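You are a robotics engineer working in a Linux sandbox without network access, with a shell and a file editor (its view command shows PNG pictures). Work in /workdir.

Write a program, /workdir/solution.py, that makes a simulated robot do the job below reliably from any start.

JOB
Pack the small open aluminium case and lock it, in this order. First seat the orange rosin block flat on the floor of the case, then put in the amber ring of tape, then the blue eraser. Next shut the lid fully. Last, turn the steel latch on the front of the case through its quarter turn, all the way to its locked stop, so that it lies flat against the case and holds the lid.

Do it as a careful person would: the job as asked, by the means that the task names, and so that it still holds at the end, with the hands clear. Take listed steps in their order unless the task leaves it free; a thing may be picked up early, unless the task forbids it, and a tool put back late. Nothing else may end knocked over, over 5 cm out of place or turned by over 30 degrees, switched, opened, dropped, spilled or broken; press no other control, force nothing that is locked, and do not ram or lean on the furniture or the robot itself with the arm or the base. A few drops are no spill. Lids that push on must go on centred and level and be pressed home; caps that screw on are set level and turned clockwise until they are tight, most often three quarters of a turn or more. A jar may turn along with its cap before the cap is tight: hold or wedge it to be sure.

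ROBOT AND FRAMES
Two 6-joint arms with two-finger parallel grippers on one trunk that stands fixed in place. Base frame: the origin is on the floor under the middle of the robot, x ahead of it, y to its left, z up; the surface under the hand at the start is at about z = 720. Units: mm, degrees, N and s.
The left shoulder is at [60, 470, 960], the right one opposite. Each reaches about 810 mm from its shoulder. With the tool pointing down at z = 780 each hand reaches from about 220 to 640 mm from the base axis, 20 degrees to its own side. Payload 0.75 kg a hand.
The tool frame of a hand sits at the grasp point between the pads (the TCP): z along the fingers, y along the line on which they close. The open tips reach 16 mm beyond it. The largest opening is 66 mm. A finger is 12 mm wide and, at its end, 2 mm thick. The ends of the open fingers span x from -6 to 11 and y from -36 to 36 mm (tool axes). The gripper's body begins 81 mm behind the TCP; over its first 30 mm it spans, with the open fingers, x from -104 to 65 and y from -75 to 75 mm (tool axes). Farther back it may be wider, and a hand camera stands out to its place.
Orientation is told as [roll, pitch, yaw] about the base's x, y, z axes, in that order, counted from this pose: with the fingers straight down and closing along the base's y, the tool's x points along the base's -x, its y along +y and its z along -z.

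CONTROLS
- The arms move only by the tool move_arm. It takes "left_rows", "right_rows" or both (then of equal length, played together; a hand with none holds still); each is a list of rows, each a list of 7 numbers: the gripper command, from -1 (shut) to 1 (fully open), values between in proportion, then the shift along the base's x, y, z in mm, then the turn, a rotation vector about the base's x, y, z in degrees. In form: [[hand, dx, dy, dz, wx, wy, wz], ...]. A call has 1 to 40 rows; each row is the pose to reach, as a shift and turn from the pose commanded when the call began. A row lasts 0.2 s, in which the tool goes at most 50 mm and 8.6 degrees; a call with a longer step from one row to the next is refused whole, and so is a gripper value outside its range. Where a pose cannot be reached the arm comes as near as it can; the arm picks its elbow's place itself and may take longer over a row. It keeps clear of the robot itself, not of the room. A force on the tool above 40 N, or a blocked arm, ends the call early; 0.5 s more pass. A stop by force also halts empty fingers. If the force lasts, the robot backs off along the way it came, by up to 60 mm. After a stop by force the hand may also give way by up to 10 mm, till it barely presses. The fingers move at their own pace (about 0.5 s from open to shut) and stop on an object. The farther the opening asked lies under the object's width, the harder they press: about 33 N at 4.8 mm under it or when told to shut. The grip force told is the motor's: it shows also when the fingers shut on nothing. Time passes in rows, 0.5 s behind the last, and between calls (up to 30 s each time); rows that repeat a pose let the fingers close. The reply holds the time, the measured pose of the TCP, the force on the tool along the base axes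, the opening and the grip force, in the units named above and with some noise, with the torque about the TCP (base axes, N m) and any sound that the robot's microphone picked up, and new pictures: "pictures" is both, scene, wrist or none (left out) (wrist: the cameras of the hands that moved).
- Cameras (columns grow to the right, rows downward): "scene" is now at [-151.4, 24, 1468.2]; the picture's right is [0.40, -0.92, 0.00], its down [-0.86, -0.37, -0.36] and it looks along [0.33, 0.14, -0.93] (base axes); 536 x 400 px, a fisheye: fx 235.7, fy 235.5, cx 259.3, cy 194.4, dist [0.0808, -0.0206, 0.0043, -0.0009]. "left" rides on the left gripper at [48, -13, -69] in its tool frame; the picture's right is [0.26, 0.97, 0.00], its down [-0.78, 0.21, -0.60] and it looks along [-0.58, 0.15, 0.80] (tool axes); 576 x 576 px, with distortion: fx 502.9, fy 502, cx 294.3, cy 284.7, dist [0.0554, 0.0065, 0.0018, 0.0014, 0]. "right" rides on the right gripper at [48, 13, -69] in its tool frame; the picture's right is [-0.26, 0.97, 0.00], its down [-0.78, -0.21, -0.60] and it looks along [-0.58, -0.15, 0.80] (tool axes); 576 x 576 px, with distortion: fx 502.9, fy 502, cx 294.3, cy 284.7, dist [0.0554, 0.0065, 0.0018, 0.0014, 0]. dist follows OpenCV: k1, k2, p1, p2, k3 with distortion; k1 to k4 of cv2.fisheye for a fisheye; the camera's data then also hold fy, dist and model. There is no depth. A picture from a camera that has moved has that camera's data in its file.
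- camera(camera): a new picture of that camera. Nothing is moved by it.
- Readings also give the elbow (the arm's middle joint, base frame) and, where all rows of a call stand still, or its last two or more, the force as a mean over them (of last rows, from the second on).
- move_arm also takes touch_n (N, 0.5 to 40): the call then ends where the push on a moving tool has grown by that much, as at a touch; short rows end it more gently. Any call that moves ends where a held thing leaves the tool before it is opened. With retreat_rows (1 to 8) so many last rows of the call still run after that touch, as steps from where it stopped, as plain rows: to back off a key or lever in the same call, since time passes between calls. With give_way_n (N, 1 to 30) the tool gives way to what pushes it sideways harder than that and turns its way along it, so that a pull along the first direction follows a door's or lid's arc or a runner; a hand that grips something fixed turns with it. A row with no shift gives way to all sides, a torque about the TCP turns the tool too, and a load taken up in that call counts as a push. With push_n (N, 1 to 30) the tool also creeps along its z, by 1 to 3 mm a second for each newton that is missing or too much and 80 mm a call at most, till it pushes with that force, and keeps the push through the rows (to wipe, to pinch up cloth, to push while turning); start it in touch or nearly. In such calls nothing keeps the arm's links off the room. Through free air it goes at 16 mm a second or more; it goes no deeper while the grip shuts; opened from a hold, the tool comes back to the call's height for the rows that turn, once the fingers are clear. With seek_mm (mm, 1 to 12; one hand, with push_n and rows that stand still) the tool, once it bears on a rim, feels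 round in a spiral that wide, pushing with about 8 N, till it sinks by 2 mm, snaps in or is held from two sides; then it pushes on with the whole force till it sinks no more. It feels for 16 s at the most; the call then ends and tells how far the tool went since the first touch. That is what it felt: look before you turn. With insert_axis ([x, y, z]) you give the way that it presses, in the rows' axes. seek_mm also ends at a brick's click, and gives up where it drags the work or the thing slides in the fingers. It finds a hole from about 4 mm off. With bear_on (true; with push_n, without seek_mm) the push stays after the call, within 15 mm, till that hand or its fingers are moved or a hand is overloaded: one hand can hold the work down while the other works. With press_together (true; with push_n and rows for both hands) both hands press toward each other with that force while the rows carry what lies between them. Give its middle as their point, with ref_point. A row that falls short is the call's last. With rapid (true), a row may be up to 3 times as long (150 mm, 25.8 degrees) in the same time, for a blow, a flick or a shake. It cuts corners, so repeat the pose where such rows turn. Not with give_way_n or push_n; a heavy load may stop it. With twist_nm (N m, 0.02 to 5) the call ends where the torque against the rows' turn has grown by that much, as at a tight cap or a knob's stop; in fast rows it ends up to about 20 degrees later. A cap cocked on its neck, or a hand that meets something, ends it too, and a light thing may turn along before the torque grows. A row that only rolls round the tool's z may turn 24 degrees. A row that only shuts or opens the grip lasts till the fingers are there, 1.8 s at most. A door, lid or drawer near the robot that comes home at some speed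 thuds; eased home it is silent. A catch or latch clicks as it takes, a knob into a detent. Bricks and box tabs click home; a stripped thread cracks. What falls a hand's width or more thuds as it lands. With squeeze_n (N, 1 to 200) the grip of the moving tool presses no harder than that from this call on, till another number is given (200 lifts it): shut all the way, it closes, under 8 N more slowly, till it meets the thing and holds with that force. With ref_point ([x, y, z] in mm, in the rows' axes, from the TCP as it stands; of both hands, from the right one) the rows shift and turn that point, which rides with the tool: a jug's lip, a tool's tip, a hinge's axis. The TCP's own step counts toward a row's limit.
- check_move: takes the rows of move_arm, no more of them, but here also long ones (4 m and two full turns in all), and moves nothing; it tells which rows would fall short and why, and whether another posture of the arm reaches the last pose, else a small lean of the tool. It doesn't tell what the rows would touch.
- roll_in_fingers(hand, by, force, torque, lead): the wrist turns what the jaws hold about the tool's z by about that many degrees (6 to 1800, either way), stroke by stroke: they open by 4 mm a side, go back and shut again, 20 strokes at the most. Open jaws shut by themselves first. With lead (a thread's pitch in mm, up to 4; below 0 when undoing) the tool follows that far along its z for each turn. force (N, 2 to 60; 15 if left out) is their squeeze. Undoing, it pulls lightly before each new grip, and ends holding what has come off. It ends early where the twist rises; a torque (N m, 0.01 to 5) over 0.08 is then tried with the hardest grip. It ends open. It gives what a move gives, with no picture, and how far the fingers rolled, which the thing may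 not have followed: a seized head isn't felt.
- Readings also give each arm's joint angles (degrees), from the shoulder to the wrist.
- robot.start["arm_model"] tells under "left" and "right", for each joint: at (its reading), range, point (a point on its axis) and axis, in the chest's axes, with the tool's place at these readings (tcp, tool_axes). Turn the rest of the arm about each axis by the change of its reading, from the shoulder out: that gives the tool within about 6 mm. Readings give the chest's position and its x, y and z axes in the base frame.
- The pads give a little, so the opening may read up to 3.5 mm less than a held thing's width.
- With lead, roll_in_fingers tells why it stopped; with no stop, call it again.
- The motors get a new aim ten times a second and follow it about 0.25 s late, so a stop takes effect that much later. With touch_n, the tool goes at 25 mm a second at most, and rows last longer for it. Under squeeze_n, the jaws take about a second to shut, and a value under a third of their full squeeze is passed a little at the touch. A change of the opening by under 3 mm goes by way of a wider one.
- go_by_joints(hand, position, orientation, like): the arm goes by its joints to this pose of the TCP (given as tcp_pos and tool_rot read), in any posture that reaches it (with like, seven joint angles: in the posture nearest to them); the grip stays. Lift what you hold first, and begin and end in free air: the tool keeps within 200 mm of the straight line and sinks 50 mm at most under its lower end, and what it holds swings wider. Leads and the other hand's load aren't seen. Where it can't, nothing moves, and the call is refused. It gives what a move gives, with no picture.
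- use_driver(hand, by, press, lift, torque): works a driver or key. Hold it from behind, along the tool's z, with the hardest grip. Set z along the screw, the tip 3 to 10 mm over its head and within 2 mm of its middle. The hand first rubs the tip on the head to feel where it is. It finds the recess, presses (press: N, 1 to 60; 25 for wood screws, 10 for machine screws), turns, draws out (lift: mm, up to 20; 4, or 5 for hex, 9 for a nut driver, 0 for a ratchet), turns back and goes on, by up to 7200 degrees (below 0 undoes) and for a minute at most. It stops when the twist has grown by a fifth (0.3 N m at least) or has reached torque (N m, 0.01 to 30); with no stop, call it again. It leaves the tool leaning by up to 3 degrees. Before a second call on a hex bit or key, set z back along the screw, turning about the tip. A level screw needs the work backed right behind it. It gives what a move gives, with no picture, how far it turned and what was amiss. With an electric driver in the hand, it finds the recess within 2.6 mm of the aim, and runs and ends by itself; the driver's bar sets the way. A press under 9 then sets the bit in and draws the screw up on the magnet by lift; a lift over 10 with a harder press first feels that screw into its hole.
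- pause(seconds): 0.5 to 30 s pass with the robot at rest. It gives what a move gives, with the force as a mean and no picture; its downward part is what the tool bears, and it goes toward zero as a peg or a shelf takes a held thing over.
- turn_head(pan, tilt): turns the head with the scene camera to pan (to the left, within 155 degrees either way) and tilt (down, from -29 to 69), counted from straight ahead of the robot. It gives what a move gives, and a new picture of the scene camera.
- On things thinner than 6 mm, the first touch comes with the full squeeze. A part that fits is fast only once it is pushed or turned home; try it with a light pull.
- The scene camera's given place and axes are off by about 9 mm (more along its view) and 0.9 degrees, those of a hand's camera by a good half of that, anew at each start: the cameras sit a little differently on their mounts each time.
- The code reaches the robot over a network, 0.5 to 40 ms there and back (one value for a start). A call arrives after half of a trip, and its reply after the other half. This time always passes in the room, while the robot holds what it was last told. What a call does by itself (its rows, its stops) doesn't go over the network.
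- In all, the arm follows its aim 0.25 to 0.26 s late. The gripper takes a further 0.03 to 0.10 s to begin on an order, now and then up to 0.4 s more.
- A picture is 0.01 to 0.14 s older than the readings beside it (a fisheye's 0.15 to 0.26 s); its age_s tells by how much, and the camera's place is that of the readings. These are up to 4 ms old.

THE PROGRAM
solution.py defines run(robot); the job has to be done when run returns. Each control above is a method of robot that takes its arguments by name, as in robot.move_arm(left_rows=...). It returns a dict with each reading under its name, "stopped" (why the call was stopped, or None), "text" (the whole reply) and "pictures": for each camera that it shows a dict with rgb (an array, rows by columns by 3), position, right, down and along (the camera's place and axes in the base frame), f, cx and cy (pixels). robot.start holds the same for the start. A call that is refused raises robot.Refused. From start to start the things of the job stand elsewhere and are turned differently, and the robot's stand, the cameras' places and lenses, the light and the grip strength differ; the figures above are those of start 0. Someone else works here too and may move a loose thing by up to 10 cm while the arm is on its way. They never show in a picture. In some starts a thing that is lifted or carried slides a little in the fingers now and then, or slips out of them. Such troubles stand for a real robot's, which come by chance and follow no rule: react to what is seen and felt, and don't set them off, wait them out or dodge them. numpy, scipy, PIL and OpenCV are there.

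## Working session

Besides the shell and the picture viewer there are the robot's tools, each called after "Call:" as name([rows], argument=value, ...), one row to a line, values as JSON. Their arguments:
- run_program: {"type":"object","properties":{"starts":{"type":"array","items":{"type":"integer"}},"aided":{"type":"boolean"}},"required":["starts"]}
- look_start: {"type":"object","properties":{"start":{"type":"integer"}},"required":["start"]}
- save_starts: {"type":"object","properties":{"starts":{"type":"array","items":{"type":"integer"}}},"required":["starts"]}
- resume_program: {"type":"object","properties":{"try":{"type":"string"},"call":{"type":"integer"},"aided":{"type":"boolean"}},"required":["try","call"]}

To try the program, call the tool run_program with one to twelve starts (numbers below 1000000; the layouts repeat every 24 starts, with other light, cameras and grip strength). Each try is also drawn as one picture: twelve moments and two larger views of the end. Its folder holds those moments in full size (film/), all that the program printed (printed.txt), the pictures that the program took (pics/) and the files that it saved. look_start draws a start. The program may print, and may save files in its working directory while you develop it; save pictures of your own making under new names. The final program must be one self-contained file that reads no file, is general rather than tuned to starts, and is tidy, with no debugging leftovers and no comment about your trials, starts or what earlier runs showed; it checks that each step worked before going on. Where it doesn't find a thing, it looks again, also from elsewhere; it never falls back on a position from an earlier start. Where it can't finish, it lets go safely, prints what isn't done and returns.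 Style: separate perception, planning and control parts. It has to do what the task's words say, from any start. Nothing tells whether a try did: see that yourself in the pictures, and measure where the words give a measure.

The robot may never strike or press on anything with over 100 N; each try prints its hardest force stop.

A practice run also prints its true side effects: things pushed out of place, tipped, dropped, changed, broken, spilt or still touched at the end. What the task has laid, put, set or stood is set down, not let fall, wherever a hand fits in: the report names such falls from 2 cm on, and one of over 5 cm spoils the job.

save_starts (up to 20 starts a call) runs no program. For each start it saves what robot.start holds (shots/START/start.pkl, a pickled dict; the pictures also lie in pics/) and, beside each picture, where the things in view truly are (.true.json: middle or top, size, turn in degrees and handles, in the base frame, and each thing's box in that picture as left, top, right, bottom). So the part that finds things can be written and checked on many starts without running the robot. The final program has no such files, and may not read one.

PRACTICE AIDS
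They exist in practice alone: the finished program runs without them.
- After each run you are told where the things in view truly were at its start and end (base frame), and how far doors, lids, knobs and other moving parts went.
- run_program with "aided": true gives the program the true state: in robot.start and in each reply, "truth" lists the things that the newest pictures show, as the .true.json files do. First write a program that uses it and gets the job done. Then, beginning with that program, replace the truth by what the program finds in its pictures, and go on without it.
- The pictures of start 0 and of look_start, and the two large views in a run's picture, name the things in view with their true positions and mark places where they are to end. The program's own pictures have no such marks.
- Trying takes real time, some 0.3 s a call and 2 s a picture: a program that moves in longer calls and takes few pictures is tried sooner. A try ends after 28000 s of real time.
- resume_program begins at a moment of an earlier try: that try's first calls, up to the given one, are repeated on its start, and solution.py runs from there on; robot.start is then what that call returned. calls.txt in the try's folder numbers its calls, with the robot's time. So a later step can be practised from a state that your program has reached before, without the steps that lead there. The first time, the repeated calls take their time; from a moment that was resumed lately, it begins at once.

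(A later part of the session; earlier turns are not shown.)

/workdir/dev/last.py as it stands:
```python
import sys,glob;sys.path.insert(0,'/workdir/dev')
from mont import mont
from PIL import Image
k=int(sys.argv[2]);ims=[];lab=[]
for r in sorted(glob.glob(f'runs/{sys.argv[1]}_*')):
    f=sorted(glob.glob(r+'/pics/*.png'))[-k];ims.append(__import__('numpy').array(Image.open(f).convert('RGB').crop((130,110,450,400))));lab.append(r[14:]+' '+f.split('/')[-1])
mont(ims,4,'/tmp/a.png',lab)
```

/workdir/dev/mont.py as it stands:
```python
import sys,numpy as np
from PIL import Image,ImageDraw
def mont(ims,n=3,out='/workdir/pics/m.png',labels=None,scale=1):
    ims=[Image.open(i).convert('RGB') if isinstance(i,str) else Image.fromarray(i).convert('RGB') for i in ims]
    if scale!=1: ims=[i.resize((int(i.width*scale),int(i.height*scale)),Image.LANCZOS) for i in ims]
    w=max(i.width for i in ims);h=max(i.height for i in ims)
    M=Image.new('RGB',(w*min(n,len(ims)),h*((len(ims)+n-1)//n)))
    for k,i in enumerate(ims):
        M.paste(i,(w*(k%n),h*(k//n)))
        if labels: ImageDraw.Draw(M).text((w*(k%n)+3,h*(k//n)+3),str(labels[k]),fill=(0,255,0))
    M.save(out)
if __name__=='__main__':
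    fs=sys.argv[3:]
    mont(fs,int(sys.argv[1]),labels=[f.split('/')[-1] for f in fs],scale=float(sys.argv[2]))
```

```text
truly, at the start (base frame, mm): rosin block middle [375.0, -198.0, 728.0], turned -32.0 degrees; parts case top [420.0, 50.0, 723.0], turned -90.0 degrees; amber tape roll middle [319.0, 72.0, 726.0], turned 155.0 degrees; blue eraser middle [233.0, 248.0, 724.0], turned 62.0 degrees; parts case lid middle [487.0, 50.0, 805.0], turned to 100.0 degrees (shut 0.0, open 100.0); parts case latch middle [365.0, 50.0, 743.0], turned to 80.0 degrees (shut 0.0, open 80.0); parts case handle middle [504.0, 50.0, 817.0], turned to 0.0 degrees (shut 0.0, open 178.0); aluminium parts case middle [420.0, 50.0, 745.0], turned -90.0 degrees; glass screen guard middle [552.0, 221.0, 720.0], turned 142.0 degrees; sealed cleaner tin middle [629.0, 123.0, 788.0], turned 83.0 degrees; navy curtain middle [524.0, -432.0, 1033.0], its own corners [[504.0, -599.0, 153.0], [533.0, -258.0, 154.0], [537.0, -255.0, 1910.0], [519.0, -600.0, 1910.0]], 2% lying open; repair book cover middle [545.0, 388.0, 734.0], turned to -0.0 degrees (shut 0.0, open 180.0); phone display middle [677.0, 117.0, 792.0], turned 173.0 degrees; lamp lower arm middle [739.0, 258.0, 942.0], turned to -0.0 degrees (shut -15.0, open 35.0); repair book middle [545.0, 388.0, 727.0], turned 86.0 degrees
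truly, at the end (base frame, mm): parts case lid middle [426.0, 45.0, 792.0], turned to -0.0 degrees (shut 0.0, open 100.0); parts case latch middle [384.0, 47.0, 756.0], turned to 0.1 degrees (shut 0.0, open 80.0); navy curtain middle [524.0, -432.0, 1033.0], its own corners [[504.0, -599.0, 153.0], [533.0, -258.0, 154.0], [537.0, -255.0, 1910.0], [519.0, -600.0, 1910.0]], 2% lying open; repair book cover middle [545.0, 388.0, 734.0], turned to -0.0 degrees (shut 0.0, open 180.0); repair book middle [545.0, 388.0, 727.0], turned 86.0 degrees; glass screen guard middle [552.0, 221.0, 720.0], turned 142.0 degrees; parts case handle middle [411.0, 46.0, 806.0], turned to -0.0 degrees (shut 0.0, open 178.0); aluminium parts case middle [426.0, 45.0, 745.0], turned -93.0 degrees; desk lamp plug middle [570.0, 570.0, 753.0], turned 90.0 degrees; white wiping rag middle [643.0, 263.0, 724.0], its own corners [[643.0, 164.0, 721.0], [579.0, 256.0, 721.0], [646.0, 357.0, 721.0], [581.0, 271.0, 723.0]], 58% lying open; heating mat plug middle [440.0, 690.0, 753.0], turned 90.0 degrees; toothpick pot cap middle [659.0, -176.0, 784.0], turned 90.0 degrees; sealed cleaner tin middle [629.0, 123.0, 788.0], turned 83.0 degrees; desk lamp cord middle [661.0, 477.0, 731.0]; lamp swivel middle [718.0, 288.0, 767.0], turned to -0.0 degrees (shut -70.0, open 70.0); nipper handle middle [687.0, 190.0, 728.0], turned to -0.0 degrees (shut 0.0, open 28.0)
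truly, parts that move: parts case lid turns from 0 (shut) to 100 (open) degrees: 100 at the start, -0 to 100 on the way, -0 at the end; parts case latch turns from 0 (shut) to 80 (open) degrees: 80 at the start, 0.1 to 80 on the way, 0.1 at the end; parts case handle turns from 0 (shut) to 178 (open) degrees: 0 at the start, 0 to 0.1 on the way, -0 at the end; repair book cover turns from 0 (shut) to 180 (open) degrees: -0 at the start, -0 to -0 on the way, -0 at the end; lamp lower arm turns from -15 (shut) to 35 (open) degrees: -0 at the start, -0 to -0 on the way, -0 at the end; nipper handle turns from 0 (shut) to 28 (open) degrees: -0 at the start, -0 to -0 on the way, -0 at the end; lamp swivel turns from -70 (shut) to 70 (open) degrees: -0 at the start, -0 to -0 on the way, -0 at the end
The case is packed, shut and locked.

start 3023: the program ran to its end; ended at 299 s after 129 calls; force stops 0; side effects: none; picture: runs/037_start3023/film.png
truly, at the start (base frame, mm): rosin block middle [322.0, 33.0, 728.0], turned 76.0 degrees; parts case top [420.0, 50.0, 723.0], turned -90.0 degrees; amber tape roll middle [247.0, 96.0, 726.0], turned 85.0 degrees; blue eraser middle [283.0, 162.0, 724.0], turned 172.0 degrees; parts case lid middle [487.0, 50.0, 805.0], turned to 100.0 degrees (shut 0.0, open 100.0); parts case latch middle [365.0, 50.0, 743.0], turned to 80.0 degrees (shut 0.0, open 80.0); parts case handle middle [503.0, 50.0, 817.0], turned to 0.0 degrees (shut 0.0, open 178.0); glass screen guard middle [552.0, 221.0, 720.0], turned 142.0 degrees; repair book cover middle [545.0, 388.0, 734.0], turned to -0.0 degrees (shut 0.0, open 180.0); repair book middle [545.0, 388.0, 727.0], turned 86.0 degrees; lamp lower arm middle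 [739.0, 258.0, 942.0], turned to -0.0 degrees (shut -15.0, open 35.0); sealed cleaner tin middle [629.0, 124.0, 788.0], turned 83.0 degrees; aluminium parts case middle [420.0, 50.0, 745.0], turned -90.0 degrees; white wiping rag middle [643.0, 263.0, 724.0], its own corners [[643.0, 165.0, 721.0], [578.0, 257.0, 721.0], [646.0, 357.0, 721.0], [581.0, 271.0, 723.0]], 58% lying open; phone display middle [677.0, 118.0, 792.0], turned 173.0 degrees; steel parts dish middle [490.0, 505.0, 728.0], turned 90.0 degrees
truly, at the end (base frame, mm): parts case lid middle [425.0, 45.0, 792.0], turned to -0.0 degrees (shut 0.0, open 100.0); parts case latch middle [383.0, 47.0, 756.0], turned to 0.1 degrees (shut 0.0, open 80.0); navy curtain middle [524.0, -432.0, 1033.0], its own corners [[505.0, -599.0, 153.0], [533.0, -258.0, 154.0], [537.0, -255.0, 1910.0], [519.0, -600.0, 1910.0]], 2% lying open; repair book cover middle [545.0, 388.0, 734.0], turned to -0.0 degrees (shut 0.0, open 180.0); repair book middle [545.0, 388.0, 727.0], turned 86.0 degrees; steel parts dish middle [490.0, 505.0, 728.0], turned 90.0 degrees; parts case handle middle [410.0, 46.0, 806.0], turned to -0.0 degrees (shut 0.0, open 178.0); glass screen guard middle [552.0, 221.0, 720.0], turned 142.0 degrees; aluminium parts case middle [425.0, 45.0, 745.0], turned -92.0 degrees; desk lamp plug middle [570.0, 570.0, 753.0], turned 90.0 degrees; white wiping rag middle [643.0, 263.0, 724.0], its own corners [[643.0, 165.0, 721.0], [578.0, 257.0, 721.0], [646.0, 357.0, 721.0], [581.0, 271.0, 723.0]], 58% lying open; heating mat plug middle [440.0, 690.0, 753.0], turned 90.0 degrees; sealed cleaner tin middle [629.0, 124.0, 788.0], turned 83.0 degrees; toothpick pot cap middle [659.0, -176.0, 784.0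], turned 90.0 degrees; desk lamp cord middle [661.0, 477.0, 731.0]; lamp swivel middle [718.0, 288.0, 767.0], turned to -0.0 degrees (shut -70.0, open 70.0)
truly, parts that move: parts case lid turns from 0 (shut) to 100 (open) degrees: 100 at the start, -0 to 100 on the way, -0 at the end; parts case latch turns from 0 (shut) to 80 (open) degrees: 80 at the start, 0.1 to 80 on the way, 0.1 at the end; parts case handle turns from 0 (shut) to 178 (open) degrees: 0 at the start, 0 to 0.1 on the way, -0 at the end; repair book cover turns from 0 (shut) to 180 (open) degrees: -0 at the start, -0 to -0 on the way, -0 at the end; lamp lower arm turns from -15 (shut) to 35 (open) degrees: -0 at the start, -0 to -0 on the way, -0 at the end; nipper handle turns from 0 (shut) to 28 (open) degrees: -0 at the start, -0 to -0 on the way, -0 at the end; lamp swivel turns from -70 (shut) to 70 (open) degrees: -0 at the start, -0 to -0 on the way, -0 at the end
the ring of tape is no longer where it was; trying again
The case is packed, shut and locked.
```

```bash
cd /workdir && python3 dev/last.py 037 3; ls runs/037_start3013/pics/*.png | sed -n 12,22p | xargs -n1 basename | tr '\n' ' '; python3 dev/mont.py 5 0.45 $(ls runs/037_start3013/pics/*.png | sed -n 11,20p); cmp solution.py sol_037.py && cmp solution.py runs/037_start3012/solution.py && echo same
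```

```text
024_right.png 028_left.png 032_right.png 036_left.png 040_right.png 044_right.png 050_right.png 063_right.png 065_right.png 068_right.png 071_right.png same
```

View /tmp/a.png

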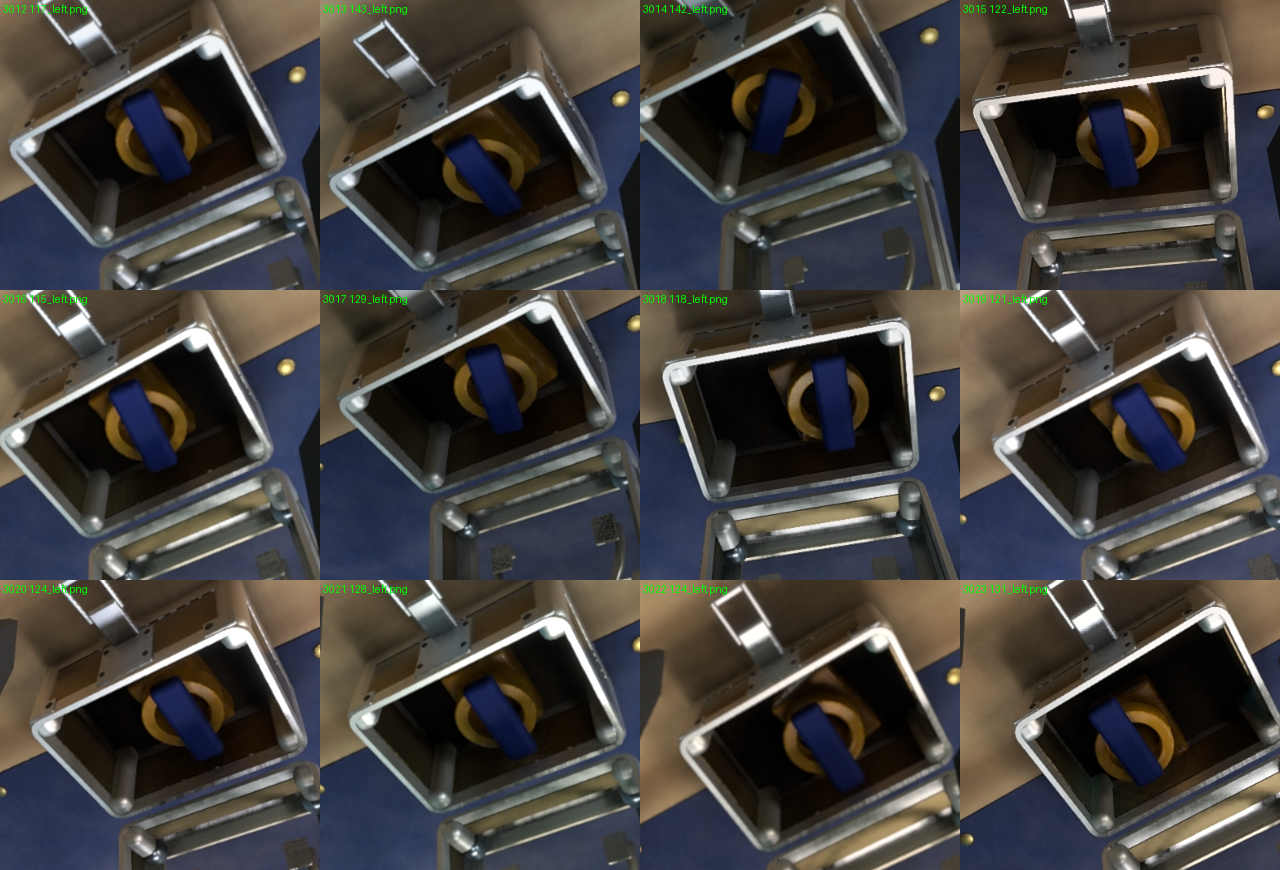

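View /workdir/pics/m.png

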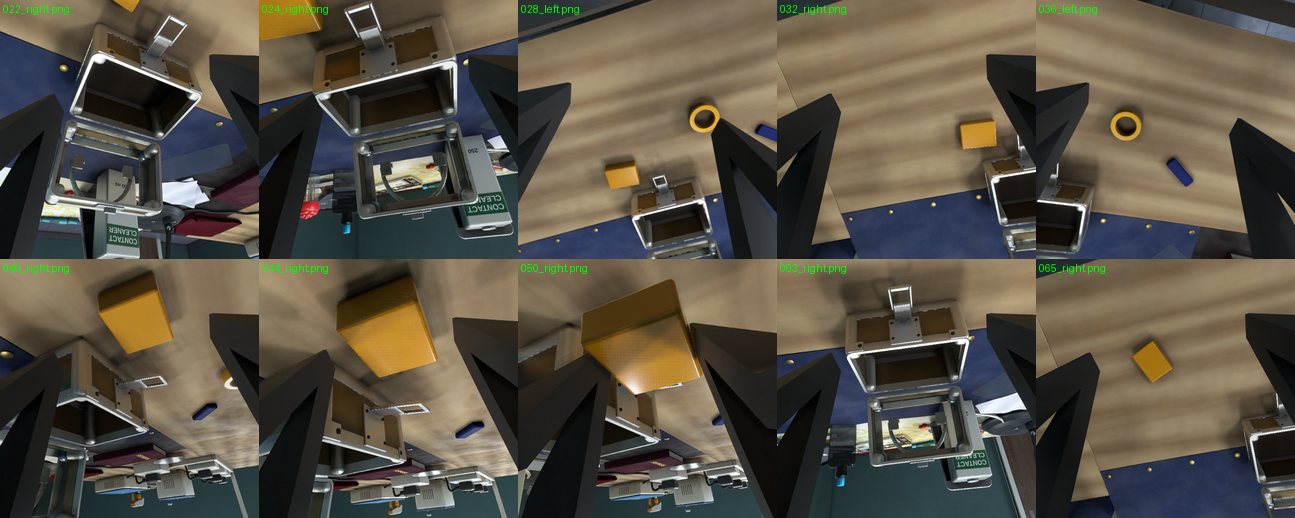

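```bash
cd /workdir && python3 dev/mont.py 7 0.3 $(ls runs/037_start3014/pics/*.png | sed -n '13,26p') $(ls runs/037_start3023/pics/*.png | sed -n '13,26p'); grep -c "heard" runs/037_start3012/calls.txt; grep -n -i "truth\|pickle\|open(\|start [0-9]" solution.py; python3 -c "import ast;ast.parse(open('solution.py').read());print('ok')"
```

```text
0
ok
```

View /workdir/pics/m.png

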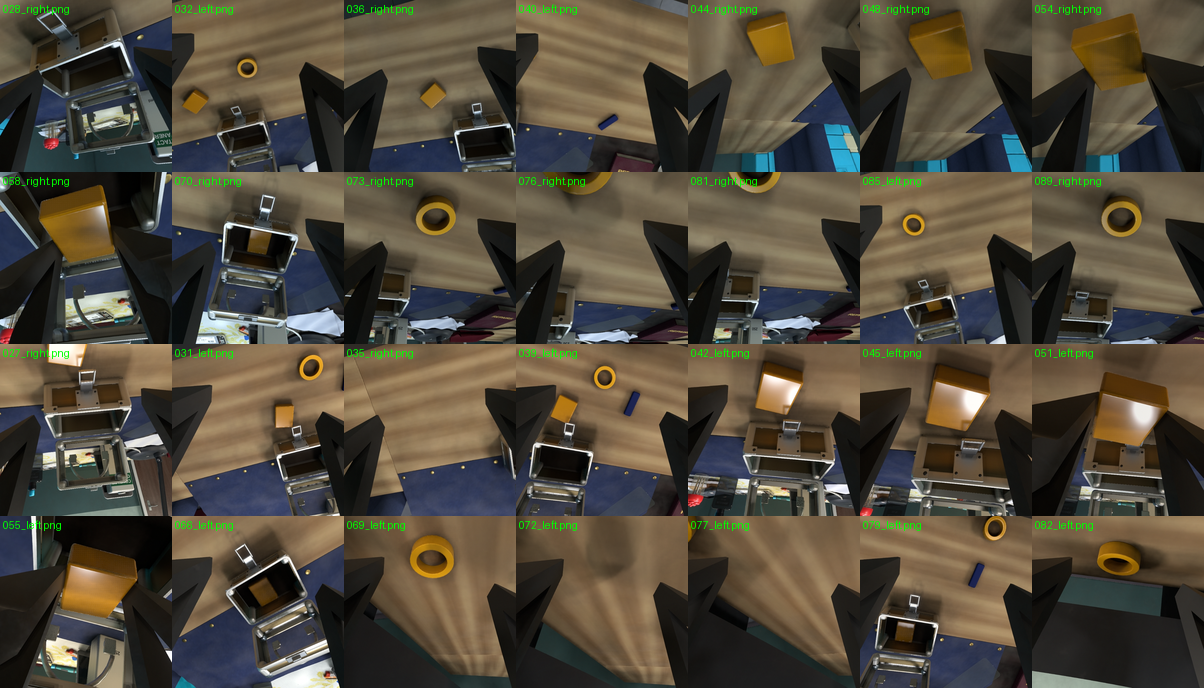

